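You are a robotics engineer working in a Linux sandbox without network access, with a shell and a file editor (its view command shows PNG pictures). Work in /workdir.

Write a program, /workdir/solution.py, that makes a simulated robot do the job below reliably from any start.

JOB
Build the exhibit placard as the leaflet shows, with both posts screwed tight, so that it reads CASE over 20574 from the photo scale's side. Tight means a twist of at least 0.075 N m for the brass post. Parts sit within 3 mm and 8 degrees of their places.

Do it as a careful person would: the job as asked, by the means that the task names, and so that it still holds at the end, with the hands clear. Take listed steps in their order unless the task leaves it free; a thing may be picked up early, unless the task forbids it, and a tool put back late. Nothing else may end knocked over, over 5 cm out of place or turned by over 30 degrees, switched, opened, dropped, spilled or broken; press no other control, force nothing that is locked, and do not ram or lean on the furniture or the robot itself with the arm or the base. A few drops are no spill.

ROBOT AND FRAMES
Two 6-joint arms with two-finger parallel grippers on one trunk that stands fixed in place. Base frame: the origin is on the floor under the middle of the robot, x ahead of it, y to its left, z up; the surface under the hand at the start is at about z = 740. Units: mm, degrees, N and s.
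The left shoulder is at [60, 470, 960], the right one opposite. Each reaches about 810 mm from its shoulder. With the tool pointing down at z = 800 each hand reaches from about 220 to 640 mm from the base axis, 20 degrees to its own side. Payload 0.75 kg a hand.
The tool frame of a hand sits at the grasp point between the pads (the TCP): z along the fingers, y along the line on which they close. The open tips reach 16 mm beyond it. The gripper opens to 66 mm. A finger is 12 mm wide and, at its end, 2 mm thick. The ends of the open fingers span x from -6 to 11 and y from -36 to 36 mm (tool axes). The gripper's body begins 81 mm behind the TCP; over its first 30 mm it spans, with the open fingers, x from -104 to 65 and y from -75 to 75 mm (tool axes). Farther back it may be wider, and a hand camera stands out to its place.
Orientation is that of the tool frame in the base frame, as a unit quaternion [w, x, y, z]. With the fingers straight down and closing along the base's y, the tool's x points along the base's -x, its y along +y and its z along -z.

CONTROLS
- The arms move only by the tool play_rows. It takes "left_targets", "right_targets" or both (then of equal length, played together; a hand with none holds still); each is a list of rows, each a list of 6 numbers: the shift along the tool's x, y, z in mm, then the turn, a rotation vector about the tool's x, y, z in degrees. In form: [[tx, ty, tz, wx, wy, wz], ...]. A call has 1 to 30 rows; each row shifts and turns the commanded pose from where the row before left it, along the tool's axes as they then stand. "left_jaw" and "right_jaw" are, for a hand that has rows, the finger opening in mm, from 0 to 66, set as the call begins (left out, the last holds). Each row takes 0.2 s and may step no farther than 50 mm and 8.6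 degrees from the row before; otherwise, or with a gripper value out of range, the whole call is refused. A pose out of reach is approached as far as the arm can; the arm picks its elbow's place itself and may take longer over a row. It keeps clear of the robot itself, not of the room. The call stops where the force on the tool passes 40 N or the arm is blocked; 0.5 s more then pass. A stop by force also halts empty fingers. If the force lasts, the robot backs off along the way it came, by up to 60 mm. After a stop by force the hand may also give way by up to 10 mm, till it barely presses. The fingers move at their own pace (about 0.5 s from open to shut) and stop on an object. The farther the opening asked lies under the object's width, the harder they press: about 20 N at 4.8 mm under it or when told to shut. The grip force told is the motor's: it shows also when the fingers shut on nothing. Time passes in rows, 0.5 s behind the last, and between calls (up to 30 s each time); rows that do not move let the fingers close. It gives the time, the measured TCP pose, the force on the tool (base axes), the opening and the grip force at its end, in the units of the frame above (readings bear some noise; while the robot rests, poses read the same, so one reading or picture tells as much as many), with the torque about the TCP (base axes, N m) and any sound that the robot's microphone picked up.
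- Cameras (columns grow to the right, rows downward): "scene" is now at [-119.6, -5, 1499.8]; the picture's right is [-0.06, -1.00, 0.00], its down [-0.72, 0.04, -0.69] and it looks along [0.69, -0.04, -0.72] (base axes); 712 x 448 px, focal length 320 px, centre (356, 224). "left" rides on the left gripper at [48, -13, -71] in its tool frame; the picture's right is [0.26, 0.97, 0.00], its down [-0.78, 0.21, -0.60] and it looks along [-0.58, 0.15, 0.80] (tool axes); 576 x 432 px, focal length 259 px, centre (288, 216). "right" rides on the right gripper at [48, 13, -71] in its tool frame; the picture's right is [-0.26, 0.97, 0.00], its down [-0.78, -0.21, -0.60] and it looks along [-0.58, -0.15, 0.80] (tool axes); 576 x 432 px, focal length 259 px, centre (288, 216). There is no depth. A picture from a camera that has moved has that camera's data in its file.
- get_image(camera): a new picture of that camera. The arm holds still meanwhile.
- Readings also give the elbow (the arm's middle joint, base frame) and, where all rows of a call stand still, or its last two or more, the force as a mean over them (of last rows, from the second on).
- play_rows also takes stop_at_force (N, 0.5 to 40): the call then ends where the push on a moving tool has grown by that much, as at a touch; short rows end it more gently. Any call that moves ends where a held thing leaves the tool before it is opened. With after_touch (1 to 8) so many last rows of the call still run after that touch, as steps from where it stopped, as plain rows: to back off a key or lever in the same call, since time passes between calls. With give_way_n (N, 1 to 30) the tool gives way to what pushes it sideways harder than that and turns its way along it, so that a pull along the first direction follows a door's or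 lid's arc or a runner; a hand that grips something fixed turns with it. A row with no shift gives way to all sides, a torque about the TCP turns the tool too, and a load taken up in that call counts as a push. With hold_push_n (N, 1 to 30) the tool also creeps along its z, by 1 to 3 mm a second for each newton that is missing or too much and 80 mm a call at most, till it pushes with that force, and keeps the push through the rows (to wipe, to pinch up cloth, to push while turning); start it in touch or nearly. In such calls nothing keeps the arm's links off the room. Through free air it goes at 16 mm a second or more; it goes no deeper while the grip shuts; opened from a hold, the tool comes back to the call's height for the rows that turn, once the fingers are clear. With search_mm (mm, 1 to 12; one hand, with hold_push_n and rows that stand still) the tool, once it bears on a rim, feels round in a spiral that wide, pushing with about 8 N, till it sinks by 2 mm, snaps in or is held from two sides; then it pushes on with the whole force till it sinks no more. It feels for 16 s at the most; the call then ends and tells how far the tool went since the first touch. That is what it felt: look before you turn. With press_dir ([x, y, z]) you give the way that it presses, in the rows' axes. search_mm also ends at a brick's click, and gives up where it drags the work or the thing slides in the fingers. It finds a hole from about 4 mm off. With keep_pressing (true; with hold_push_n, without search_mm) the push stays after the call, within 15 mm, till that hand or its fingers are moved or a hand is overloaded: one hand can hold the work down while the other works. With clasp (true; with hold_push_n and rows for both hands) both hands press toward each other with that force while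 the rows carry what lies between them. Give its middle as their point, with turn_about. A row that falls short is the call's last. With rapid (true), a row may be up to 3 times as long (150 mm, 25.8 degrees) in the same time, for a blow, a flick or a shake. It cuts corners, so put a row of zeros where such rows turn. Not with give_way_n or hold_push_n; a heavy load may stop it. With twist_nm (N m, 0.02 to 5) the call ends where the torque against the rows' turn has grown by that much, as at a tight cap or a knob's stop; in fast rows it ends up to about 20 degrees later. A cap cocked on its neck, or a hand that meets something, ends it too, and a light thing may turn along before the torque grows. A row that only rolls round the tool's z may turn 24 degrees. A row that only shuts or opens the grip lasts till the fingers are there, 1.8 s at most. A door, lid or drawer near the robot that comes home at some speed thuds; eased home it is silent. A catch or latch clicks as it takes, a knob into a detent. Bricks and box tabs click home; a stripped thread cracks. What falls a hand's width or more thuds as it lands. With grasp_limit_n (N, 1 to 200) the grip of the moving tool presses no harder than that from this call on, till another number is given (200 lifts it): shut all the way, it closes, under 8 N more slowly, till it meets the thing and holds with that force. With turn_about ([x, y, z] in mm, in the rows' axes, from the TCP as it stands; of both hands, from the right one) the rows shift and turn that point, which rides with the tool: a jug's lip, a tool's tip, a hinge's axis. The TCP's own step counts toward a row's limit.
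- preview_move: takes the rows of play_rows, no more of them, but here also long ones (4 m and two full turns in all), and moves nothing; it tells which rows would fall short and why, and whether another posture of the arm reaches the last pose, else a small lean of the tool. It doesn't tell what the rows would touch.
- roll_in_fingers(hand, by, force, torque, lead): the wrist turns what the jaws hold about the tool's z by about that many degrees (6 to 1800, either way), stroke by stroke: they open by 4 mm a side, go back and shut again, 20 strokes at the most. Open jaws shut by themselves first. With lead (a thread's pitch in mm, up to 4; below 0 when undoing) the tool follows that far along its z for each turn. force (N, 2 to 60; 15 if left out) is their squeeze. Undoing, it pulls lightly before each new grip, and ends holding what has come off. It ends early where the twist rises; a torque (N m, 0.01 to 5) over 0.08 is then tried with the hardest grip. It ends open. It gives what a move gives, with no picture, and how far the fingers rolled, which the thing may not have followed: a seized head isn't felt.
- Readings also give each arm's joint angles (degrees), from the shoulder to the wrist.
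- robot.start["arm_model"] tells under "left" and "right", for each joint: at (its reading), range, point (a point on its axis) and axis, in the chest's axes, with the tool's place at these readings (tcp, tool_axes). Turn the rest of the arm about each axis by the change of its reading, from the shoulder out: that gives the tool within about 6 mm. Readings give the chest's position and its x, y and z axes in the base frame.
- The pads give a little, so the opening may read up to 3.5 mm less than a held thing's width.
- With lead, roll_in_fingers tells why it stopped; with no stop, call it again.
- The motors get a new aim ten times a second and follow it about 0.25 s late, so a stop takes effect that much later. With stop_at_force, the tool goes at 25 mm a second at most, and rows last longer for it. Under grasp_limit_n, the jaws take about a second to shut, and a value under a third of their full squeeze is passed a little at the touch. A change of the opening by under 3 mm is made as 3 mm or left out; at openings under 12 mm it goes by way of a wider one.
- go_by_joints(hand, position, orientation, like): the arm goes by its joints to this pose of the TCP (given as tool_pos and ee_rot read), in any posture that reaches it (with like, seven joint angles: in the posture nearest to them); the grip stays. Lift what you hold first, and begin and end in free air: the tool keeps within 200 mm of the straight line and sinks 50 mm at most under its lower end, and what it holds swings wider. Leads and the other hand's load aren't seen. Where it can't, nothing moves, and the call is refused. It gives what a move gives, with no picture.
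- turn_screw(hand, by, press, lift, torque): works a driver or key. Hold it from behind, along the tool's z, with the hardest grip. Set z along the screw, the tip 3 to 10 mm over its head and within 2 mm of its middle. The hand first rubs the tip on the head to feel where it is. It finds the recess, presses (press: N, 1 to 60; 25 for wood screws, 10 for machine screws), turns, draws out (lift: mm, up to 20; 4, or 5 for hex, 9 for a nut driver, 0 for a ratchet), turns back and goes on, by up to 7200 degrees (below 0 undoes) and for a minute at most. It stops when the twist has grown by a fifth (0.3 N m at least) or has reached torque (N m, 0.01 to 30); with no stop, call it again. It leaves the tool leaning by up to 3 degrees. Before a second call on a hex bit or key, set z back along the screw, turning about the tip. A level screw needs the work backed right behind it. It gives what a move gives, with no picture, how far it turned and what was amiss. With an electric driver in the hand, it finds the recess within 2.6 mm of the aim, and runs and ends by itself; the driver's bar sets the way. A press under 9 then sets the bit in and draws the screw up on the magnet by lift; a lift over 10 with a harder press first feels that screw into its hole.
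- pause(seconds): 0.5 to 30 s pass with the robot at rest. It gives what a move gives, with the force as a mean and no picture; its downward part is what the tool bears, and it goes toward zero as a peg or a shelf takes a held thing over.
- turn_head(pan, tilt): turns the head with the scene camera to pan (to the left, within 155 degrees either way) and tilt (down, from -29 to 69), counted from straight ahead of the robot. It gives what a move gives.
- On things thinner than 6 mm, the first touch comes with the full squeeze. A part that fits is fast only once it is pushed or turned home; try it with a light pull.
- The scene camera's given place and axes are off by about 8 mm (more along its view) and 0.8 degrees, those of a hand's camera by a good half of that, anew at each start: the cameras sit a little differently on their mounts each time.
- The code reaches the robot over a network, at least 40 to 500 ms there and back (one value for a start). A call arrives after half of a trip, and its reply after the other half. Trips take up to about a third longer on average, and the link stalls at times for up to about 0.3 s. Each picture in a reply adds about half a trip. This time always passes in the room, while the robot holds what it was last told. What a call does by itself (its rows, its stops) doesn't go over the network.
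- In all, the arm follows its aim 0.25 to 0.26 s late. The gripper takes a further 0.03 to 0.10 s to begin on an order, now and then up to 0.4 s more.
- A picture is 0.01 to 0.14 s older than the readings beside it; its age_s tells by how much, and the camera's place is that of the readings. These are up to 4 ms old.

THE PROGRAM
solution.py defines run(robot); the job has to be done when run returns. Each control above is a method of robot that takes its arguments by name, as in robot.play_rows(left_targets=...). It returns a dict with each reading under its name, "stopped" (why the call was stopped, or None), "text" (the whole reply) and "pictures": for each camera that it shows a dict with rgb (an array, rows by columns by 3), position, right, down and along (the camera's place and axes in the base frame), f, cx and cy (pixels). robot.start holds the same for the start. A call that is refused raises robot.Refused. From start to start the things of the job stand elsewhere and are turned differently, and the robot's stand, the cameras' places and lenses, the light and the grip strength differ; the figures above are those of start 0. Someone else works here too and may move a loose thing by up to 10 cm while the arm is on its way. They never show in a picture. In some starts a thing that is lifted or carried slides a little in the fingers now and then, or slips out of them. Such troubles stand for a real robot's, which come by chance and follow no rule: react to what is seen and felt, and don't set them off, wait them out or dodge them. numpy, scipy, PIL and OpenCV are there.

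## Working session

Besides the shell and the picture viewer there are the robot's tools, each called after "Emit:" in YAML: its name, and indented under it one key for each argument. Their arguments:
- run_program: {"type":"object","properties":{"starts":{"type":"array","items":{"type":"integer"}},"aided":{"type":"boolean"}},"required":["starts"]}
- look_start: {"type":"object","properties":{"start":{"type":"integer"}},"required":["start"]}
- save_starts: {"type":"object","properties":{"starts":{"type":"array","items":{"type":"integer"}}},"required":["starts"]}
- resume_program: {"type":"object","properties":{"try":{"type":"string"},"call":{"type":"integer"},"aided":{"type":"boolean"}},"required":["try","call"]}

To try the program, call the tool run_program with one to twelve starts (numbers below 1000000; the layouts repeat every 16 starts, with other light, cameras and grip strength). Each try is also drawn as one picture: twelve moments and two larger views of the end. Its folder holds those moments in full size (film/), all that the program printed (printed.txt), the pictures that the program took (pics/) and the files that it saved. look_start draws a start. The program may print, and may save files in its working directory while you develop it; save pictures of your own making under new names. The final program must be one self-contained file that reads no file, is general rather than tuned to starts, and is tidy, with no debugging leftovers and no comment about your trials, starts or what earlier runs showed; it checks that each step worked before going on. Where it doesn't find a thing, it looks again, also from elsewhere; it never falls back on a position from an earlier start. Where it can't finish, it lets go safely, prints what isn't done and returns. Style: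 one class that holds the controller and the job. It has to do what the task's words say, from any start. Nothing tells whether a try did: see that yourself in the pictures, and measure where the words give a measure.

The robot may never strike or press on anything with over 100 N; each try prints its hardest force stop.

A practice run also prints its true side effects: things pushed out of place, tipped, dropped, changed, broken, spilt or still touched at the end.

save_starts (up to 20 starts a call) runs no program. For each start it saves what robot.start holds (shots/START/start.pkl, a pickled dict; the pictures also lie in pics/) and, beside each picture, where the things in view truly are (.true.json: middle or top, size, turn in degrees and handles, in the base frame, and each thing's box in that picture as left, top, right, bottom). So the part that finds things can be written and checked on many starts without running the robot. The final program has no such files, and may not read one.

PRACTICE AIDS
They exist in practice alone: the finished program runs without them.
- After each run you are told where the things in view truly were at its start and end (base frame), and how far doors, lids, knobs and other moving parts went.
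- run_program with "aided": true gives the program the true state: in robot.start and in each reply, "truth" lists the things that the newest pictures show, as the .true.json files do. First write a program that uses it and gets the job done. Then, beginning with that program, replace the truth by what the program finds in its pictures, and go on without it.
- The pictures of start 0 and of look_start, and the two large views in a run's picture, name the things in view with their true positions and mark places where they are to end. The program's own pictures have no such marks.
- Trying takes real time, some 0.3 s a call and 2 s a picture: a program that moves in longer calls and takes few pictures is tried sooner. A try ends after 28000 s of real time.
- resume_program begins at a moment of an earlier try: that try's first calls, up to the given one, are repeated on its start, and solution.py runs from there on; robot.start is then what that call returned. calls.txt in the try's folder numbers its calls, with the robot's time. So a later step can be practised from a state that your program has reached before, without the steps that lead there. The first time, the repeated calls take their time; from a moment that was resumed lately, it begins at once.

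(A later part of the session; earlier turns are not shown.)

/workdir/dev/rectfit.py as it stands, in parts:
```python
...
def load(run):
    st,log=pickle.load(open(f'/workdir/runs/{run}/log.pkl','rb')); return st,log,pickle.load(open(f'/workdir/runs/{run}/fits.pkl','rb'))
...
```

```bash
cd /workdir; grep -v "track r" runs/014_start12/notes.txt | cut -c1-260 | head -150
```

```text
7 fingers True 1.0
9 fingers True 1.0
11 fingers True 0.83
15 fingers True 1.0
17 fingers True 1.0
19 fingers True 1.0
41 at30 [-3.48  0.09 31.5  -1.43  2.28 -0.18]
46    <play_rows> stops so far: 1, the hardest at 40 N | stopped in row 3 (right hand): the force on the tool passed its limit at 40 N (the readings are from after the stop); the commanded pose is now the measured one
47    <play_rows> stops so far: 1, the hardest at 40 N
48    <play_rows> stops so far: 1, the hardest at 40 N
49    <play_rows> stops so far: 1, the hardest at 40 N
50    truth [470.0, -183.0, 830.0] yaw 99.0 tilt 7 [763.0, 897.0] est [ 468.91 -181.08  842.26]
50 PECK 0 hover [ 2.61  6.97 17.25] touch [ 2.61  8.04 16.97] push [ 2.6   8.64 16.85] seen [-3.62  0.81 13.29 -7.21  6.83] F [-6.8, -7.2, 33.6]
51    <play_rows> stops so far: 1, the hardest at 40 N
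53    <play_rows> stops so far: 1, the hardest at 40 N
54    <play_rows> stops so far: 1, the hardest at 40 N
55    <play_rows> stops so far: 1, the hardest at 40 N
56    <play_rows> stops so far: 2, the hardest at 40 N | stopped in row 2 (right hand): the force on the tool passed its limit at 40 N (the readings are from after the stop); the commanded pose is now the measured one
57    <play_rows> stops so far: 2, the hardest at 40 N
58    <play_rows> stops so far: 2, the hardest at 40 N
59    truth [465.0, -179.0, 830.0] yaw 104.0 tilt 1 [764.0, 896.0] est [ 462.42 -175.85  841.19]
59 PECK 1 hover [-1.41  2.74 12.02] touch [-1.54  3.24 11.82] push [-1.23  4.11 11.66] seen [-1.26  4.03 11.24  1.08  0.08] F [-6.6, -2.5, 20.3]
60    <play_rows> stops so far: 2, the hardest at 40 N
62    <play_rows> stops so far: 2, the hardest at 40 N
63    <play_rows> stops so far: 2, the hardest at 40 N
64    <play_rows> stops so far: 2, the hardest at 40 N
65    <play_rows> stops so far: 2, the hardest at 40 N
66    <play_rows> stops so far: 2, the hardest at 40 N
67    <play_rows> stops so far: 3, the hardest at 40 N | stopped in row 7 (right hand): the force on the tool passed its limit at 40 N (the readings are from after the stop); the commanded pose is now the measured one
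68    truth [465.0, -180.0, 830.0] yaw 104.0 tilt 2 [764.0, 896.0] est [ 462.87 -176.63  840.94]
68 PECK 2 hover [-0.02  4.28 11.42] touch [-0.29  4.74 11.33] push [-0.49  4.92 11.56] seen [-0.39  5.03 10.99  1.54  0.01] F [0.1, 0.4, 1.9]
69    <play_rows> stops so far: 3, the hardest at 40 N
71    <play_rows> stops so far: 3, the hardest at 40 N
72    <play_rows> stops so far: 3, the hardest at 40 N
73    <play_rows> stops so far: 3, the hardest at 40 N
74    <play_rows> stops so far: 3, the hardest at 40 N
75    <play_rows> stops so far: 3, the hardest at 40 N
76    <play_rows> stops so far: 3, the hardest at 40 N
77    truth [465.0, -180.0, 830.0] yaw 104.0 tilt 2 [764.0, 896.0] est [ 463.64 -177.54  840.13]
77 PECK 3 hover [ 0.69  4.31 10.7 ] touch [ 0.44  4.85 10.48] push [ 0.34  5.29 10.22] seen [-0.24  4.75 10.18  0.64  0.67] F [-4.4, -1.3, 37.5]
78    <play_rows> stops so far: 3, the hardest at 40 N
80    <play_rows> stops so far: 3, the hardest at 40 N
81    <play_rows> stops so far: 3, the hardest at 40 N
82    <play_rows> stops so far: 3, the hardest at 40 N
83    <play_rows> stops so far: 3, the hardest at 40 N
84    <play_rows> stops so far: 4, the hardest at 40 N | stopped in row 1 (right hand): the force on the tool passed its limit at 40 N (the readings are from after the stop); the commanded pose is now the measured one
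85    <play_rows> stops so far: 4, the hardest at 40 N
86    truth [465.0, -179.0, 830.0] yaw 104.0 tilt 2 [764.0, 896.0] est [ 462.81 -176.65  840.01]
86 PECK 4 hover [-0.23  4.25  9.96] touch [-0.24  3.88 10.36] push [-0.32  4.46 10.29] seen [-0.42  4.44 10.06  1.06  0.05] F [-8.0, -4.6, 18.2]
87    <play_rows> stops so far: 4, the hardest at 40 N
89    <play_rows> stops so far: 4, the hardest at 40 N
90    <play_rows> stops so far: 4, the hardest at 40 N
91    <play_rows> stops so far: 4, the hardest at 40 N
92    <play_rows> stops so far: 4, the hardest at 40 N
93    <play_rows> stops so far: 4, the hardest at 40 N
94    <play_rows> stops so far: 4, the hardest at 40 N
95    truth [466.0, -182.0, 830.0] yaw 105.0 tilt 4 [763.0, 897.0] est [ 464.88 -179.57  830.15]
95 PECK 5 hover [0.68 3.64 9.99] touch [1.17 5.15 9.71] push [1.62 5.76 9.62] seen [-3.    0.93  0.56 -3.78  4.86] F [-6.8, -4.1, 33.6]
96    <play_rows> stops so far: 4, the hardest at 40 N
98    <play_rows> stops so far: 4, the hardest at 40 N
99    <play_rows> stops so far: 4, the hardest at 40 N
100    <play_rows> stops so far: 4, the hardest at 40 N
101    <play_rows> stops so far: 4, the hardest at 40 N
102    <play_rows> stops so far: 4, the hardest at 40 N
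103    <play_rows> stops so far: 4, the hardest at 40 N
104    truth [459.0, -179.0, 826.0] yaw 106.0 tilt 1 [760.0, 892.0] est [ 457.96 -175.66  825.83]
104 PECK 6 hover [-1.43 -5.27 -2.28] touch [ 0.01 -2.95 -2.91] push [ 0.19 -2.17 -2.91] seen [-0.81 -1.37 -4.15  0.21 -0.55] F [-6.7, -4.2, 8.4]
105    <play_rows> stops so far: 4, the hardest at 40 N
106    <play_rows> stops so far: 4, the hardest at 40 N
107    <play_rows> stops so far: 4, the hardest at 40 N
108    truth [458.0, -179.0, 826.0] yaw 107.0 tilt 0 [760.0, 892.0] est [ 457.2  -175.6   825.48]
108 released [-1.06 -1.8  -0.51  0.49 -0.38  0.03]
109    <pause> stops so far: 4, the hardest at 40 N
110    <go_by_joints> stops so far: 5, the hardest at 112 N | stopped (right hand): the force on the tool passed its limit at 112 N (the readings are from after the stop); the commanded pose is now the measured one
111    <play_rows> stops so far: 5, the hardest at 112 N
112    <play_rows> stops so far: 5, the hardest at 112 N
113    <play_rows> stops so far: 5, the hardest at 112 N
114    truth [458.0, -179.0, 826.0] yaw 107.0 tilt 0 [760.0, 892.0] est [ 457.36 -176.14  825.66]
114 above [-1.16 -1.99 -0.34  0.11  0.1   0.03]
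115    <play_rows> stops so far: 5, the hardest at 112 N
116    <play_rows> stops so far: 5, the hardest at 112 N
117    <play_rows> stops so far: 5, the hardest at 112 N
117 settle 0.72
118    <play_rows> stops so far: 5, the hardest at 112 N
118 grip t 200.3 F [0.3, -0.4, 4.1] T [-0.01, 0.01, -0.07] gap 11.2 23.5
119    <play_rows> stops so far: 5, the hardest at 112 N
119 half True j7 -1 t 205.0 F [-3.7, -3.3, 4.1] T [0.09, -0.05, 0.07] gap 11.2 23.7
120    <play_rows> stops so far: 5, the hardest at 112 N
120 half True j7 159 t 209.7 F [-0.6, -1.7, 1.8] T [-0.02, 0.03, 0.06] gap 11.2 24.5
121    <play_rows> stops so far: 5, the hardest at 112 N
122    truth [458.0, -179.0, 825.0] yaw 153.0 tilt 0 [759.0, 891.0] est [ 457.36 -176.14  825.66]
122 stroke 0 [-0.49 -0.14 -0.64 -0.26 -0.23  0.08]
123    <play_rows> stops so far: 5, the hardest at 112 N
124    <play_rows> stops so far: 5, the hardest at 112 N
125    <play_rows> stops so far: 5, the hardest at 112 N
126    <play_rows> stops so far: 5, the hardest at 112 N
127    <play_rows> stops so far: 5, the hardest at 112 N
128    <play_rows> stops so far: 5, the hardest at 112 N
128 settle 0.62
129    <play_rows> stops so far: 5, the hardest at 112 N
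129 grip t 231.4 F [-0.6, 0.5, 0.1] T [0.08, 0.05, 0.01] gap 11.2 23.8
130    <play_rows> stops so far: 5, the hardest at 112 N
130 half True j7 -1 t 236.1 F [-2.9, -2.3, 0.1] T [-0.13, 0.08, 0.09] gap 11.2 24.1
131    <play_rows> stops so far: 5, the hardest at 112 N
131 half True j7 159 t 240.8 F [-0.3, -0.1, -1.5] T [0.06, -0.07, 0.04] gap 11.2 24.0
132    <play_rows> stops so far: 5, the hardest at 112 N
133    truth [459.0, -179.0, 824.0] yaw -160.0 tilt 0 [758.0, 890.0] est [ 459.69 -176.4   825.35]
133 stroke 1 [-0.55  0.35 -0.39 -0.27 -0.19  0.07]
134    <play_rows> stops so far: 5, the hardest at 112 N
135    <play_rows> stops so far: 5, the hardest at 112 N
136    <play_rows> stops so far: 5, the hardest at 112 N
137    <play_rows> stops so far: 5, the hardest at 112 N
138    <play_rows> stops so far: 5, the hardest at 112 N
138 settle 0.62
139    <play_rows> stops so far: 5, the hardest at 112 N
139 grip t 261.7 F [-4.4, -1.8, 1.8] T [0.06, -0.13, -0.05] gap 11.2 23.7
140    <play_rows> stops so far: 5, the hardest at 112 N
140 half True j7 -1 t 266.4 F [-2.8, -1.7, 4.6] T [-0.05, -0.1, 0.09] gap 11.2 23.3
141    <play_rows> stops so far: 5, the hardest at 112 N
141 half True j7 159 t 271.1 F [-4.2, -1.5, -0.1] T [0.08, -0.08, 0.07] gap 11.2 24.0
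142    <play_rows> stops so far: 5, the hardest at 112 N
143    truth [459.0, -179.0, 824.0] yaw -117.0 tilt 0 [758.0, 890.0] est [ 460.18 -176.36  825.61]
143 stroke 2 [-0.54  0.69 -1.05 -0.24 -0.2   0.07]
144    <play_rows> stops so far: 5, the hardest at 112 N
145    <play_rows> stops so far: 5, the hardest at 112 N
146    <play_rows> stops so far: 5, the hardest at 112 N
147    <play_rows> stops so far: 5, the hardest at 112 N
148    <play_rows> stops so far: 5, the hardest at 112 N
149    <play_rows> stops so far: 5, the hardest at 112 N
149 settle 0.37
150    <play_rows> stops so far: 5, the hardest at 112 N
150 grip t 292.8 F [-3.5, -3.1, 2.9] T [-0.04, -0.06, 0.03] gap 11.2 24.2
151    <play_rows> stops so far: 5, the hardest at 112 N
151 half True j7 -0 t 297.5 F [-4.9, -3.2, 2.2] T [-0.12, 0.17, 0.07] gap 11.2 23.9
152    <play_rows> stops so far: 5, the hardest at 112 N
152 half True j7 160 t 302.2 F [-4.4, -3.8, 0.1] T [-0.08, 0.04, 0.11] gap 11.2 24.2
153    <play_rows> stops so far: 5, the hardest at 112 N
154    truth [459.0, -179.0, 823.0] yaw -71.0 tilt 0 [757.0, 889.0] est [ 460.45 -176.37  824.95]
154 stroke 3 [-0.55  0.81 -1.84 -0.31 -0.27  0.07]
155    <play_rows> stops so far: 5, the hardest at 112 N
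156    <play_rows> stops so far: 5, the hardest at 112 N
157    <play_rows> stops so far: 5, the hardest at 112 N
158    <play_rows> stops so far: 5, the hardest at 112 N
159    <play_rows> stops so far: 5, the hardest at 112 N
160    <play_rows> stops so far: 5, the hardest at 112 N
161    <play_rows> stops so far: 5, the hardest at 112 N
162    <play_rows> stops so far: 5, the hardest at 112 N
162 settle 0.33
163    <play_rows> stops so far: 5, the hardest at 112 N
163 grip t 326.2 F [0.4, 0.8, -1.1] T [0.02, -0.08, 0.1] gap 11.2 23.6
```

```bash
cd /workdir && grep -E "PECK|truth|at30" runs/014_start0/notes.txt | cut -c1-260; grep track runs/014_start7/notes.txt; grep "track r post" runs/014_start0/notes.txt | head -30
```

```text
40 at30 [ 0.2  -1.87 26.65 -1.22 -0.19 -0.01]
48    truth [451.0, -164.0, 830.0] yaw 115.0 tilt 1 [764.0, 896.0] est [ 450.9  -161.46  830.97]
48 PECK 0 hover [ 0.08 -0.1   1.81] touch [0.18 0.66 1.59] push [0.05 0.84 1.59] seen [-0.05  0.38  1.25 -0.14  0.58] F [-3.1, -3.9, 6.0]
57    truth [450.0, -163.0, 830.0] yaw 114.0 tilt 1 [764.0, 896.0] est [ 450.55 -160.8   831.03]
57 PECK 1 hover [-0.04 -0.18  2.83] touch [-0.27  0.    1.35] push [-0.28  0.1   1.35] seen [-0.06  0.    1.31 -0.14  0.06] F [-0.8, 1.6, 8.3]
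64    truth [450.0, -163.0, 830.0] yaw 114.0 tilt 2 [764.0, 896.0] est [ 450.51 -160.86  830.96]
64 PECK 2 hover [ 0.27 -0.02  1.85] touch [0.51 0.08 1.05] push [0.3  0.59 1.03] seen [ 0.25  0.52  1.24  0.34 -0.15] F [-3.2, -2.9, 8.3]
72    truth [450.0, -163.0, 830.0] yaw 114.0 tilt 2 [764.0, 896.0] est [ 450.33 -160.4   831.23]
72 PECK 3 hover [ 0.45 -0.31  2.56] touch [-0.08 -0.02  1.65] push [-0.07  0.03  1.65] seen [ 0.04  0.08  1.5   0.14 -0.35] F [-4.9, -4.8, 6.6]
81    truth [451.0, -163.0, 830.0] yaw 115.0 tilt 2 [764.0, 896.0] est [ 451.13 -159.85  831.28]
81 PECK 4 hover [-0.59  0.43  3.62] touch [-0.43  0.44  1.6 ] push [-0.93  0.99  1.67] seen [-0.88  1.26  1.55  0.52 -0.1 ] F [-5.2, -5.7, 7.1]
90    truth [451.0, -161.0, 830.0] yaw 115.0 tilt 1 [764.0, 896.0] est [ 451.46 -158.26  831.16]
90 PECK 5 hover [ 0.05 -0.86  3.69] touch [-3.84  1.46  1.75] push [-3.37  1.48  1.63] seen [-3.25  1.48  1.43  0.57  0.54] F [-5.8, -5.5, 7.7]
99    truth [451.0, -163.0, 830.0] yaw 114.0 tilt 1 [764.0, 896.0] est [ 451.49 -160.42  830.89]
99 PECK 6 hover [0.45 1.01 4.06] touch [-0.35  1.61  1.27] push [-0.42  1.81  1.27] seen [-0.14  1.79  1.17  0.6  -0.28] F [0.2, 1.7, 7.3]
108    truth [450.0, -163.0, 830.0] yaw 115.0 tilt 1 [764.0, 896.0] est [ 450.57 -159.92  830.87]
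108 PECK 7 hover [-0.13 -0.93  1.69] touch [-0.87 -0.23  1.19] push [-1.18  0.25  1.07] seen [-1.27  0.14  1.15  0.02  0.35] F [-0.8, 2.6, 7.0]
117    truth [451.0, -163.0, 830.0] yaw 115.0 tilt 1 [764.0, 896.0] est [ 450.98 -160.18  831.01]
117 PECK 8 hover [0.84 0.43 2.53] touch [0.1  0.71 1.33] push [-0.49  1.13  1.34] seen [-0.46  0.85  1.28  0.25 -0.16] F [-4.4, -3.2, 6.4]
126    truth [451.0, -163.0, 830.0] yaw 115.0 tilt 1 [764.0, 896.0] est [ 451.31 -160.36  831.22]
126 PECK 9 hover [-0.31  0.77  1.49] touch [-0.82  0.88  1.32] push [-0.87  1.2   1.29] seen [-1.13  0.92  1.49  0.    0.54] F [0.5, 4.2, 9.7]
135    truth [450.0, -164.0, 830.0] yaw 115.0 tilt 1 [764.0, 896.0] est [ 450.09 -160.82  831.44]
135 PECK 10 hover [ 0.31 -0.69  2.  ] touch [ 0.52 -1.08  1.89] push [-0.12 -0.25  1.88] seen [-0.07 -0.47  1.72 -0.21  0.13] F [-3.0, -0.9, 9.5]
144    truth [450.0, -163.0, 830.0] yaw 116.0 tilt 2 [764.0, 896.0] est [ 449.89 -160.61  831.3 ]
144 PECK 11 hover [-0.44  0.42  2.29] touch [ 0.41 -0.01  1.72] push [ 0.43 -0.01  1.72] seen [ 0.41  0.03  1.58  0.42 -0.45] F [-0.2, 2.0, 8.8]
153    truth [451.0, -163.0, 830.0] yaw 116.0 tilt 1 [764.0, 896.0] est [ 451.07 -160.48  831.08]
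153 PECK 12 hover [0.64 0.63 2.42] touch [-0.28  1.06  1.41] push [-0.3   1.23  1.41] seen [-0.21  1.07  1.36  0.31 -0.13] F [0.0, 1.8, 8.0]
162    truth [451.0, -163.0, 830.0] yaw 115.0 tilt 1 [764.0, 896.0] est [ 451.03 -160.33  831.27]
162 PECK 13 hover [ 1.64 -0.25  1.43] touch [-0.05  0.59  1.5 ] push [-0.77  1.24  1.69] seen [-0.66  1.02  1.54  0.3   0.14] F [-3.2, -3.2, 6.7]
22    track r base 0 True 0.94 n532 s5 [-9.6 11.2  1.5  3.5  0.4  0.4]
24    track r base 0 True 0.91 n516 s4 [-5.5 -4.1  4.2  0.3  1.   0.6]
26    track r base 0 True 0.93 n43 s1 [-0.1 -2.1 -0.7 -0.3 -0.  -0. ]
26    track r post 13 True 0.78 n77 s23 [ 8.1  1.3  2.6  3.5 -5.6  0.6]
26    track r post 14 True 0.63 n49 s20 [ 8.2 -2.9  2.5  1.6  1.3  0.1]
28    track r post 13 True 0.57 n56 s26 [ 0.7 -5.4 -3.  -2.   1.4 -0.2]
28    track r post 14 True 0.62 n61 s12 [ 0.5 -0.6  0.7  1.4 -5.7 -0.2]
32    track r post 13 False 0.42 n42 s8 [-2.1 -1.8  1.5 -0.6  0.6 -0.1]
26    track r post 13 True 0.65 n64 s2 [ 1.5  1.4  1.2  1.  -1.8  0.1]
26    track r post 14 True 0.64 n63 s3 [ 1.2 -3.5  0.7 -0.7 -1.5 -0.3]
28    track r post 13 True 0.70 n70 s3 [-0.1  1.2  1.3  1.1  0.2  0.1]
28    track r post 14 True 0.70 n70 s4 [ 1.   0.5  0.4  0.5 -0.2 -0. ]
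31    track r post 14 True 0.48 n48 s13 [ 3.7  4.2 -1.1  2.  -0.2  0.2]
33    track r post 14 True 0.49 n49 s4 [-0.3  0.9 -0.8  0.3 -0.1  0.1]
37    track r post 14 True 0.86 n51 s6 [ 1.6  0.4  1.  -0.1  0.  -0. ]
40    track r post 14 True 0.90 n53 s1 [-0.1  0.1  0.2 -0.1  0.1 -0. ]
42    track r post 14 True 0.88 n52 s0 [ 0.1  0.1 -0.  -0.1 -0.1 -0. ]
48    track r post 14 True 0.83 n49 s6 [-0.2 -0.1 -0.1 -0.2  0.8 -0. ]
50    track r post 14 True 0.95 n56 s4 [-0.3 -0.1  0.1 -0.2  0.4 -0. ]
57    track r post 14 True 0.93 n55 s1 [ 0.   0.   0.1 -0.1  0.  -0. ]
59    track r post 14 True 0.93 n55 s1 [-0.1 -0.   0.1 -0.1  0.1 -0. ]
64    track r post 14 True 0.90 n53 s1 [-0.1  0.   0.1 -0.1  0.1 -0. ]
66    track r post 14 True 0.90 n53 s1 [-0.2 -0.   0.1 -0.1  0.1 -0. ]
72    track r post 14 True 0.92 n54 s0 [ 0.1  0.   0.  -0.  -0.2  0. ]
74    track r post 14 True 0.88 n52 s0 [-0.1  0.   0.1 -0.1 -0.  -0. ]
81    track r post 14 True 0.90 n53 s0 [-0.  0.  0. -0.  0.  0.]
83    track r post 14 True 0.92 n54 s0 [-0.1  0.   0.1 -0.   0.1 -0. ]
90    track r post 14 True 0.90 n53 s0 [ 0.1  0.  -0.2  0.  -0.1  0. ]
92    track r post 14 True 0.93 n55 s0 [ 0.  0. -0.  0.  0. -0.]
99    track r post 14 True 0.86 n51 s0 [ 0.2  0.  -0.1  0.  -0.2  0. ]
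101    track r post 14 True 0.85 n50 s0 [-0.   0.  -0.   0.1 -0.   0. ]
108    track r post 14 True 0.90 n53 s1 [-0.1 -0.   0.  -0.1  0.2  0. ]
110    track r post 14 True 0.93 n55 s1 [-0.1 -0.   0.1 -0.1  0.2  0. ]
117    track r post 14 True 0.85 n50 s0 [ 0.  0.  0. -0.  0.  0.]
119    track r post 14 True 0.92 n54 s0 [-0.1 -0.   0.1 -0.  -0.  -0. ]
126    track r post 14 True 0.92 n54 s3 [-0.3 -0.   0.2 -0.2  0.5  0. ]
128    track r post 14 True 0.92 n54 s1 [-0.2 -0.   0.2 -0.1  0.1  0. ]
135    track r post 14 True 0.93 n55 s1 [-0.2 -0.   0.1 -0.1  0.3  0. ]
```

```bash
cd /workdir && rm -f v/*.png; python3 dev/crop.py 130,150,450,432 1.6 3 014_start0:37,50,57 014_start12:38,41,104; grep "track r post" runs/014_start12/notes.txt | head -12; cp v/a.png v/b.png; python3 dev/show.py 014_start0 26,28,31,33,40,57 3 .9
```

```text
26    track r post 13 True 0.64 n63 s3 [ 2.2  2.2  0.3  2.5 -0.6  0.2]
26    track r post 14 True 0.66 n66 s3 [ 2.1  0.1  1.1  2.1 -1.2 -0. ]
28    track r post 13 True 0.70 n69 s2 [ 0.4 -0.9  0.9 -0.3 -0.7  0. ]
28    track r post 14 True 0.61 n60 s1 [ 0.5 -0.7 -0.1  0.  -0.  -0.1]
31    track r post 14 True 0.62 n61 s5 [-2.8  2.3 -2.   0.3 -0.   0. ]
33    track r post 14 True 0.56 n55 s1 [ 0.4  0.8  0.3  0.2  0.  -0. ]
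37    track r post 14 True 0.53 n33 s2 [-0.2  0.6 -0.8  0.4  0.3  0.1]
41    track r post 14 True 0.74 n46 s9 [-0.3  0.1 -0.6 -0.1  2.2 -0. ]
43    track r post 14 True 0.69 n43 s10 [-0.5  0.  -0.2 -0.4  0.8 -0. ]
50    track r post 14 False
50    track r post 14 True 0.68 n48 s26 [-10.   -0.9  -3.5  -1.3  11.7  -0.1]
52    track r post 14 True 0.74 n54 s1 [ 0.6 -0.1 -0.8 -0.   0.1 -0. ]
[26, 28, 31, 33, 40, 57]Traceback (most recent call last):
  File "/workdir/dev/crop.py", line 7, in <module>
    name,a,r=log[n-1]; im=cv2.resize(r['pictures'][a['camera']]['rgb'][y0:y1,x0:x1,::-1],None,fx=k,fy=k,interpolation=cv2.INTER_CUBIC)
                                                   ~^^^^^^^^^^
KeyError: 'camera'
cp: cannot stat 'v/a.png': No such file or directory
```

View /workdir/v/b.png

```text
The path /workdir/v/b.png does not exist. Please provide a valid path.
```

View /workdir/v/a.png

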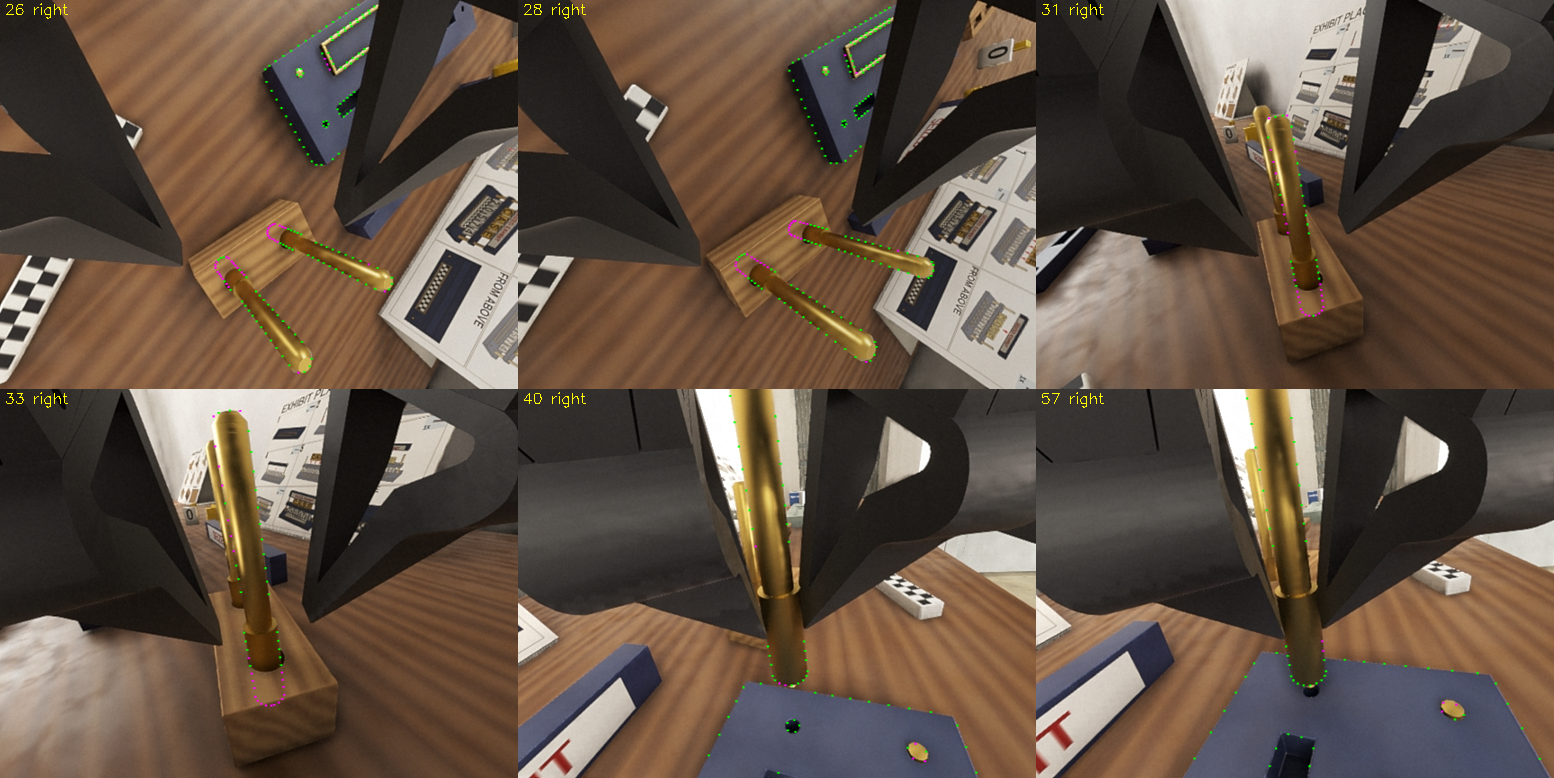

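```bash
cd /workdir && rm -f v/*.png; python3 dev/crop.py 220,60,330,240 3 5 014_start0:37,40,50,57,108 014_start12:37,41,50,104,108; cp v/a.png v/b.png; python3 dev/show.py 014_start12 31,33,37,41,43,50 3 .9
```

```text
[31, 33, 37, 41, 43, 50]
```

View /workdir/v/b.png

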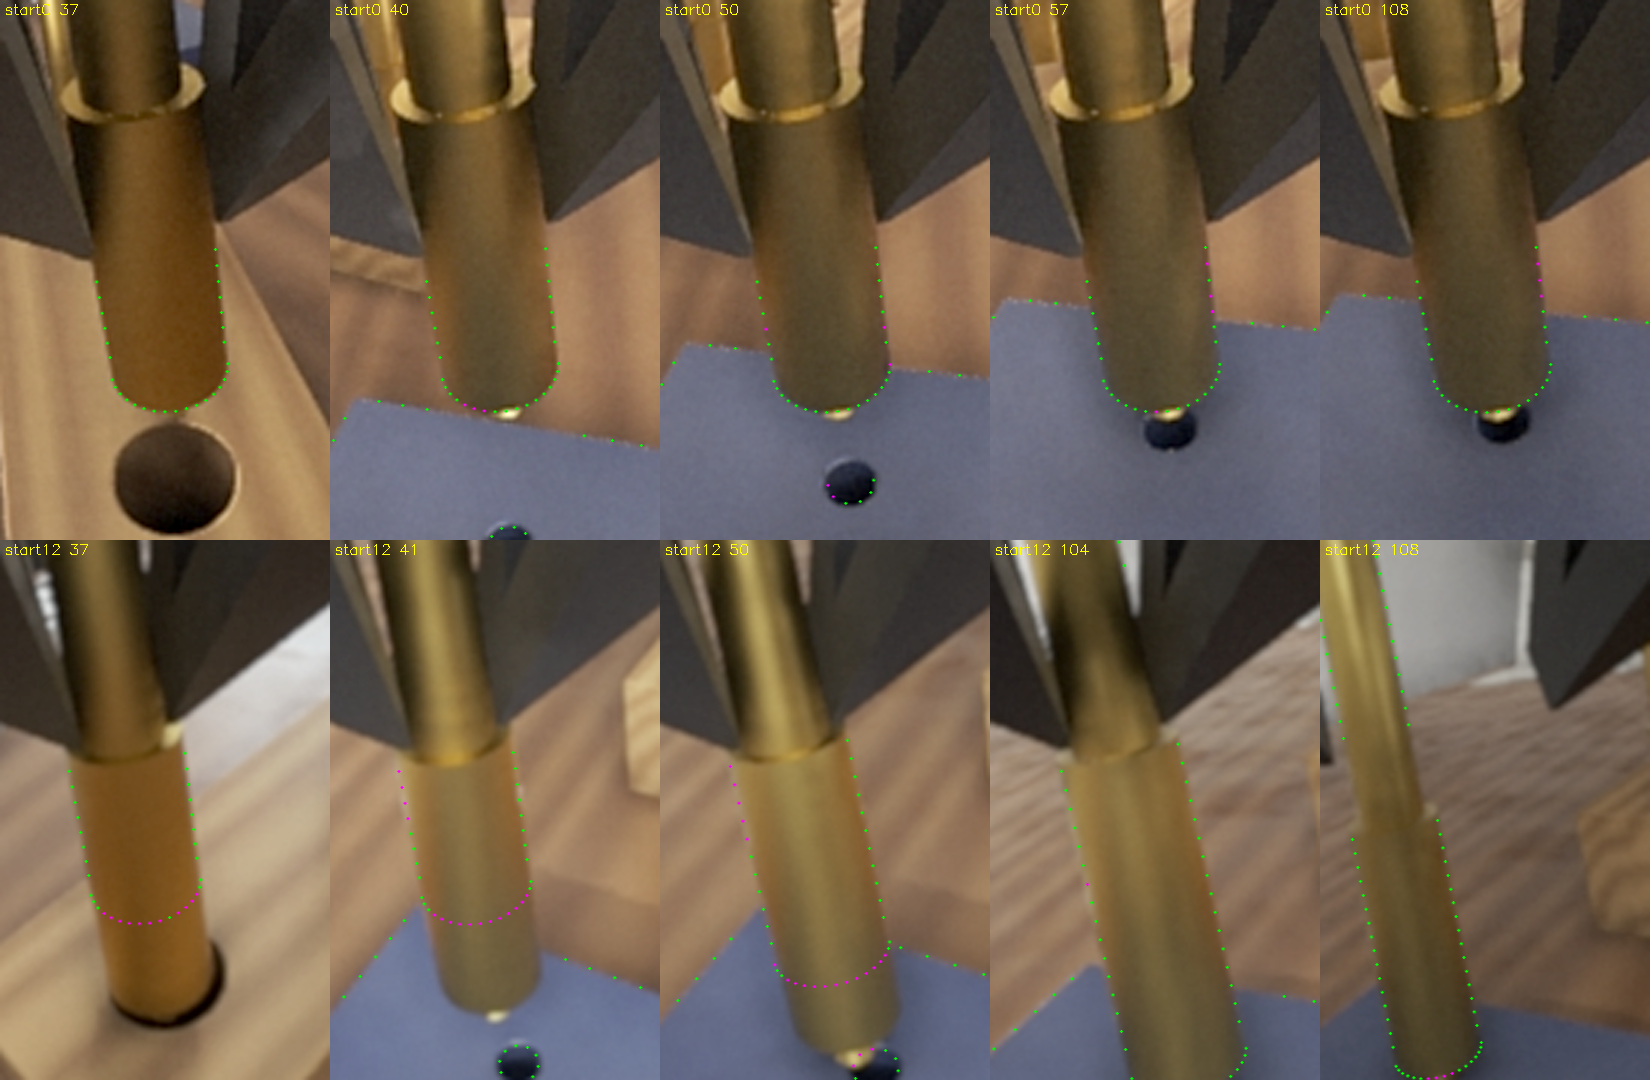

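View /workdir/v/a.png

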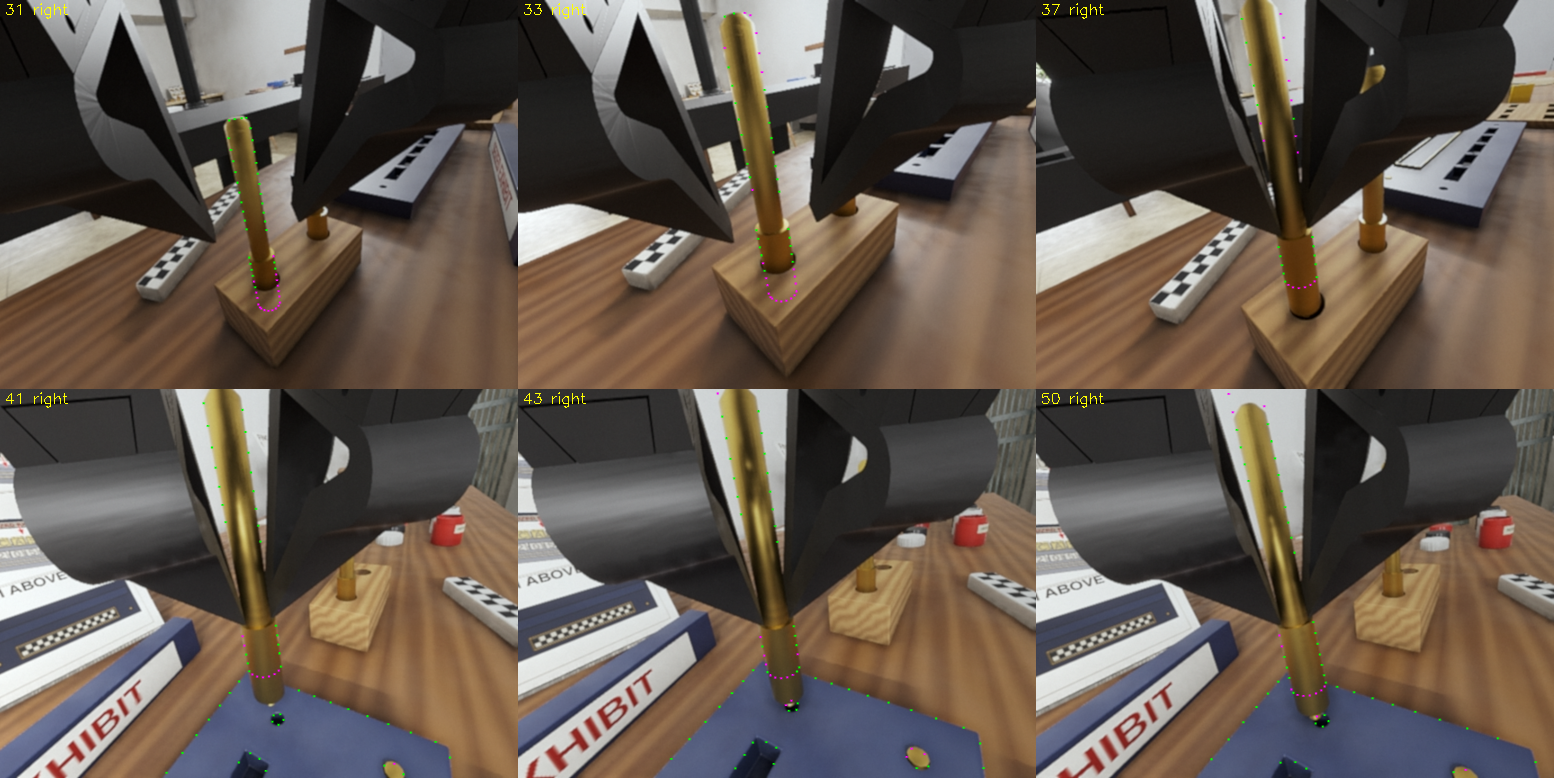

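```bash
cd /workdir && sed -i 's/ *<play_rows> stops so far: [0-9]*, the hardest at [0-9]* N$//' runs/014_start12/notes.txt; awk '$1>=160' runs/014_start12/notes.txt | grep -vE "track|^[0-9]+ *$" | cut -c1-200 | head -120; python3 - <<'E'
import pickle
st,log=pickle.load(open('/workdir/runs/014_start12/log.pkl','rb'))
print([t for t in st['truth'] if 'post' in t['name']][:1])
for n in (34,35,36): print(n,log[n-1][0],{k:log[n-1][2].get(k) for k in ('right_finger_gap','right_grasp_force','right_force','right_tool_pos')})
st,log=pickle.load(open('/workdir/runs/014_start0/log.pkl','rb'))
for n in (34,35,36): print(n,log[n-1][0],{k:log[n-1][2].get(k) for k in ('right_finger_gap','right_grasp_force','right_force','right_tool_pos')})
E
```

```text
162 settle 0.33
163 grip t 326.2 F [0.4, 0.8, -1.1] T [0.02, -0.08, 0.1] gap 11.2 23.6
164 half True j7 -0 t 330.9 F [-0.7, -0.7, -2.1] T [-0.01, -0.02, 0.13] gap 11.2 23.7
165 half True j7 159 t 335.6 F [0.4, 1.6, 0.4] T [-0.1, 0.01, 0.11] gap 11.2 24.0
167    truth [459.0, -179.0, 822.0] yaw 102.0 tilt 0 [756.0, 888.0] est [ 460.62 -176.29  824.16]
167 stroke 4 [-0.56  0.79 -2.53 -0.28 -0.1   0.06]
175 settle 1.18
176 grip t 359.6 F [6.1, 4.9, 0.1] T [-0.04, -0.06, -0.01] gap 11.2 23.6
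177 half True j7 -0 t 364.3 F [3.1, 1.6, 0.9] T [-0.02, -0.06, 0.19] gap 11.2 24.1
178 half True j7 160 t 369.0 F [7.1, 7.3, -3.5] T [0.0, 0.13, 0.13] gap 6.2 23.9
180    truth [452.0, -181.0, 822.0] yaw 98.0 tilt 0 [756.0, 888.0] est [ 460.54 -176.47  823.47]
180 stroke 5 [-0.48  0.51 -2.21  0.57  0.39  0.05]
187 settle 0.64
188 grip t 391.9 F [3.4, 1.7, 0.2] T [-0.08, -0.01, -0.04] gap 9.0 24.1
189 half True j7 -1 t 396.6 F [-3.0, -5.4, 0.7] T [0.16, -0.22, 0.13] gap 0.9 23.5
190    <play_rows> stops so far: 5, the hardest at 112 N | stopped in row 9 (right hand): the held thing left the tool; the commanded pose is now the measured one
190 half False j7 63 t 399.4 F [-1.2, 0.1, -0.6] T [0.01, -0.02, -0.02] gap 0.0 19.0
192    truth [478.0, -177.0, 822.0] yaw 96.0 tilt 0 [756.0, 888.0] est [ 459.22 -177.15  823.8 ]
192 stroke 6 [-0.48  0.51 -2.21  0.57  0.39  0.05]
193    <go_by_joints> stops so far: 6, the hardest at 112 N | stopped (right hand): the force on the tool passed its limit at 60 N (the readings are from after the stop); the commanded pose is now the
197 settle 0.55
198 grip t 417.1 F [-1.2, -0.6, 3.3] T [0.08, 0.02, 0.06] gap 11.2 24.0
199 half True j7 -1 t 421.9 F [8.1, 7.3, 2.8] T [-0.17, 0.35, 0.2] gap 0.0 23.3
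200    <play_rows> stops so far: 6, the hardest at 112 N | stopped in row 10 (right hand): the held thing left the tool; the commanded pose is now the measured one
200 half False j7 73 t 424.8 F [-0.5, -0.5, 0.0] T [0.02, -0.04, -0.03] gap 0.0 19.0
202    truth [444.0, -188.0, 822.0] yaw 88.0 tilt 0 [756.0, 888.0] est [ 459.22 -177.15  823.8 ]
202 stroke 7 [-0.48  0.51 -2.21  0.57  0.39  0.05]
203    <go_by_joints> stops so far: 6, the hardest at 112 N
209 settle 0.57
210 grip t 444.9 F [-0.2, -2.1, 0.7] T [0.04, 0.1, 0.02] gap 0.3 23.9
211    <play_rows> stops so far: 6, the hardest at 112 N | stopped in row 7 (right hand): the held thing left the tool; the commanded pose is now the measured one
211 half False j7 -106 t 447.4 F [-2.0, -0.9, -1.1] T [0.04, -0.05, -0.03] gap 0.0 19.4
212 half True j7 53 t 452.1 F [0.7, -0.9, 0.4] T [-0.03, 0.04, 0.09] gap 0.0 18.4
214    truth [444.0, -188.0, 822.0] yaw 88.0 tilt 0 [756.0, 888.0] est [ 459.22 -177.15  823.8 ]
214 stroke 8 [-0.48  0.51 -2.21  0.57  0.39  0.05]
215    <go_by_joints> stops so far: 6, the hardest at 112 N
222 settle 4.0
223 grip t 472.5 F [5.4, -7.4, -0.7] T [0.02, -0.03, -0.03] gap 11.2 24.2
224    <play_rows> stops so far: 6, the hardest at 112 N | stopped in row 18 (right hand): the held thing left the tool; the commanded pose is now the measured one
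224 half False j7 -25 t 477.0 F [4.9, 1.9, -0.3] T [-0.16, 0.38, 0.03] gap 0.0 17.4
225 half True j7 134 t 481.8 F [3.0, -7.7, 2.0] T [0.18, 0.17, 0.19] gap 0.0 17.3
227    truth [448.0, -183.0, 824.0] yaw 89.0 tilt 2 [758.0, 890.0] est [ 459.22 -177.15  823.8 ]
227 stroke 9 [ 0.55  0.57  0.07  2.12 -0.08  0.05]
228    <go_by_joints> stops so far: 6, the hardest at 112 N
235    <play_rows> stops so far: 7, the hardest at 112 N | stopped in row 4 (right hand): the arm was blocked (hand on something outside); the commanded pose is now the measured one
235 settle 35.46
236 grip t 507.9 F [0.6, 1.6, -0.5] T [-0.04, 0.07, -0.01] gap 0.0 19.1
237 half True j7 -1 t 512.6 F [8.1, -11.6, 3.4] T [0.58, 0.52, 0.31] gap 0.0 18.7
238 half True j7 159 t 517.3 F [-2.0, -16.5, 10.1] T [0.95, -0.06, 0.64] gap 0.0 18.9
240    truth [430.0, -177.0, 822.0] yaw 91.0 tilt 0 [756.0, 888.0] est [ 457.42 -177.66  826.05]
240 stroke 10 [ 0.55  0.57  0.07  2.12 -0.08  0.05]
241    <go_by_joints> stops so far: 7, the hardest at 112 N
249 settle 2.47
250 grip t 542.4 F [5.5, -4.8, -1.3] T [-0.08, 0.06, -0.05] gap 11.2 24.2
251    <play_rows> stops so far: 7, the hardest at 112 N | stopped in row 14 (right hand): the held thing left the tool; the commanded pose is now the measured one
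251 half False j7 -51 t 546.3 F [0.6, 0.3, -1.0] T [-0.01, -0.09, 0.0] gap 0.0 18.1
252 half True j7 108 t 551.0 F [8.8, -4.8, 6.3] T [0.06, 0.34, 0.27] gap 0.0 17.3
254    truth [443.0, -189.0, 831.0] yaw 91.0 tilt 8 [764.0, 897.0] est [ 457.42 -177.66  826.05]
254 stroke 11 [ 0.45  0.55 -0.05  2.07 -0.09  0.04]
255    <go_by_joints> stops so far: 7, the hardest at 112 N
262 settle 18.89
263 grip t 575.3 F [-6.0, 17.3, 9.0] T [-0.56, -0.11, 0.09] gap 0.0 18.3
264 half True j7 -0 t 580.0 F [1.6, -0.5, 2.0] T [0.09, 0.03, 0.11] gap 0.0 19.0
265 half True j7 160 t 584.8 F [-3.4, -1.5, 0.7] T [-0.01, -0.06, 0.07] gap 0.0 18.6
267    truth [451.0, -208.0, 822.0] yaw 89.0 tilt 0 [756.0, 888.0] est [ 457.46 -177.55  825.92]
267 stroke 12 [ 0.45  0.55 -0.05  2.07 -0.09  0.04]
275 settle 12.99
276 grip t 611.7 F [3.2, -10.4, -1.2] T [0.19, -0.04, 0.11] gap 5.0 24.3
277 half True j7 -1 t 616.5 F [-0.4, -5.2, -3.6] T [0.13, -0.02, 0.24] gap 0.0 23.1
278    <play_rows> stops so far: 7, the hardest at 112 N | stopped in row 8 (right hand): the held thing left the tool; the commanded pose is now the measured one
278 half False j7 61 t 619.1 F [-1.3, -0.2, -0.7] T [0.02, -0.04, 0.0] gap 0.0 19.3
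280    truth [471.0, -170.0, 822.0] yaw 93.0 tilt 0 [756.0, 888.0] est [ 457.46 -177.55  825.92]
280 stroke 13 [ 0.45  0.55 -0.05  2.07 -0.09  0.04]
281    <go_by_joints> stops so far: 7, the hardest at 112 N
284 cpu 12.65 clock 634.4
[{'name': 'brass post', 'centre': [454.0, -302.0, 812.0], 'size': [16.0, 16.0, 132.0], 'yaw': -91.0, 'tilt': 2, 'foot_top_z': [746.0, 878.0]}]
34 play_rows {'right_finger_gap': 36.0, 'right_grasp_force': 0.2, 'right_force': [0.9, -0.6, 2.8], 'right_tool_pos': [452.0, -365.0, 792.9]}
35 play_rows {'right_finger_gap': 15.2, 'right_grasp_force': 24.2, 'right_force': [1.8, -0.7, 5.7], 'right_tool_pos': [451.9, -364.8, 792.7]}
36 play_rows {'right_finger_gap': 11.2, 'right_grasp_force': 24.0, 'right_force': [0.0, 1.0, -5.4], 'right_tool_pos': [450.6, -364.6, 834.4]}
34 play_rows {'right_finger_gap': 36.1, 'right_grasp_force': 0.2, 'right_force': [-4.1, -1.2, 1.9], 'right_tool_pos': [473.5, -330.1, 793.1]}
35 play_rows {'right_finger_gap': 15.4, 'right_grasp_force': 19.9, 'right_force': [-3.6, -1.7, 1.3], 'right_tool_pos': [473.7, -329.7, 792.8]}
36 play_rows {'right_finger_gap': 15.4, 'right_grasp_force': 20.1, 'right_force': [0.9, -1.0, -4.1], 'right_tool_pos': [473.5, -330.3, 835.7]}
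```

```bash
cd /workdir && rm -f v/*.png; grep -E "^(108|114|122|167|180|192|202|214|240|267|280) .*track" runs/014_start12/notes.txt | cut -c1-120; ls runs/014_start12/film; python3 dev/show.py 014_start12 108,114,167,192,214,267 3 .9 x
```

```text
108    track r post 14 True 0.96 n94 s1 [-0.7 -0.2 -0.5  0.3 -0.  -0. ]
114    track r post 14 True 0.86 n78 s2 [ 1.3 -0.1  0.5  0.2  0.5 -0. ]
122    track r post 14 True 0.90 n89 s0 [ 0.1 -0.1  0.1 -0.5  0.1  0. ]
122    track r base 0 True 0.82 n159 s15 [-0.6 -2.9  0.6 -0.   0.1  0.2]
167    track r post 14 True 0.86 n85 s0 [-0.1  0.  -0.7  0.3  0.  -0. ]
167    track r base 0 True 0.83 n173 s1 [0.  0.  0.4 0.2 0.  0. ]
180    track r post 14 True 0.83 n82 s29 [-2.9 -6.2 -0.1  0.1 -0.2 -0. ]
180    track r base 0 True 0.79 n173 s13 [-0.1  1.9 -0.8  0.2 -0.3 -1.1]
192    track r post 14 False
192    track r base 0 False
202    track r post 14 False
202    track r base 0 False
214    track r post 14 False
214    track r base 0 False
240    track r post 14 False
240    track r base 0 False 0.06 n12 s1 [-1.1 -0.3  0.3 -0.   0.1 -0. ]
267    track r post 14 False
267    track r base 0 False 0.40 n47 s2 [ 0.3  0.8 -1.2 -0.1 -0.3 -0.4]
280    track r post 14 False 0.12 n12 s15 [-0.7  1.6  0.3 -9.3 -0.6  0. ]
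280    track r base 0 False
00_0s.png
01_25s.png
02_60s.png
03_85s.png
04_113s.png
05_142s.png
06_200s.png
07_258s.png
08_320s.png
09_397s.png
10_554s.png
11_634s.png
[108, 114, 167, 192, 214, 267]
```

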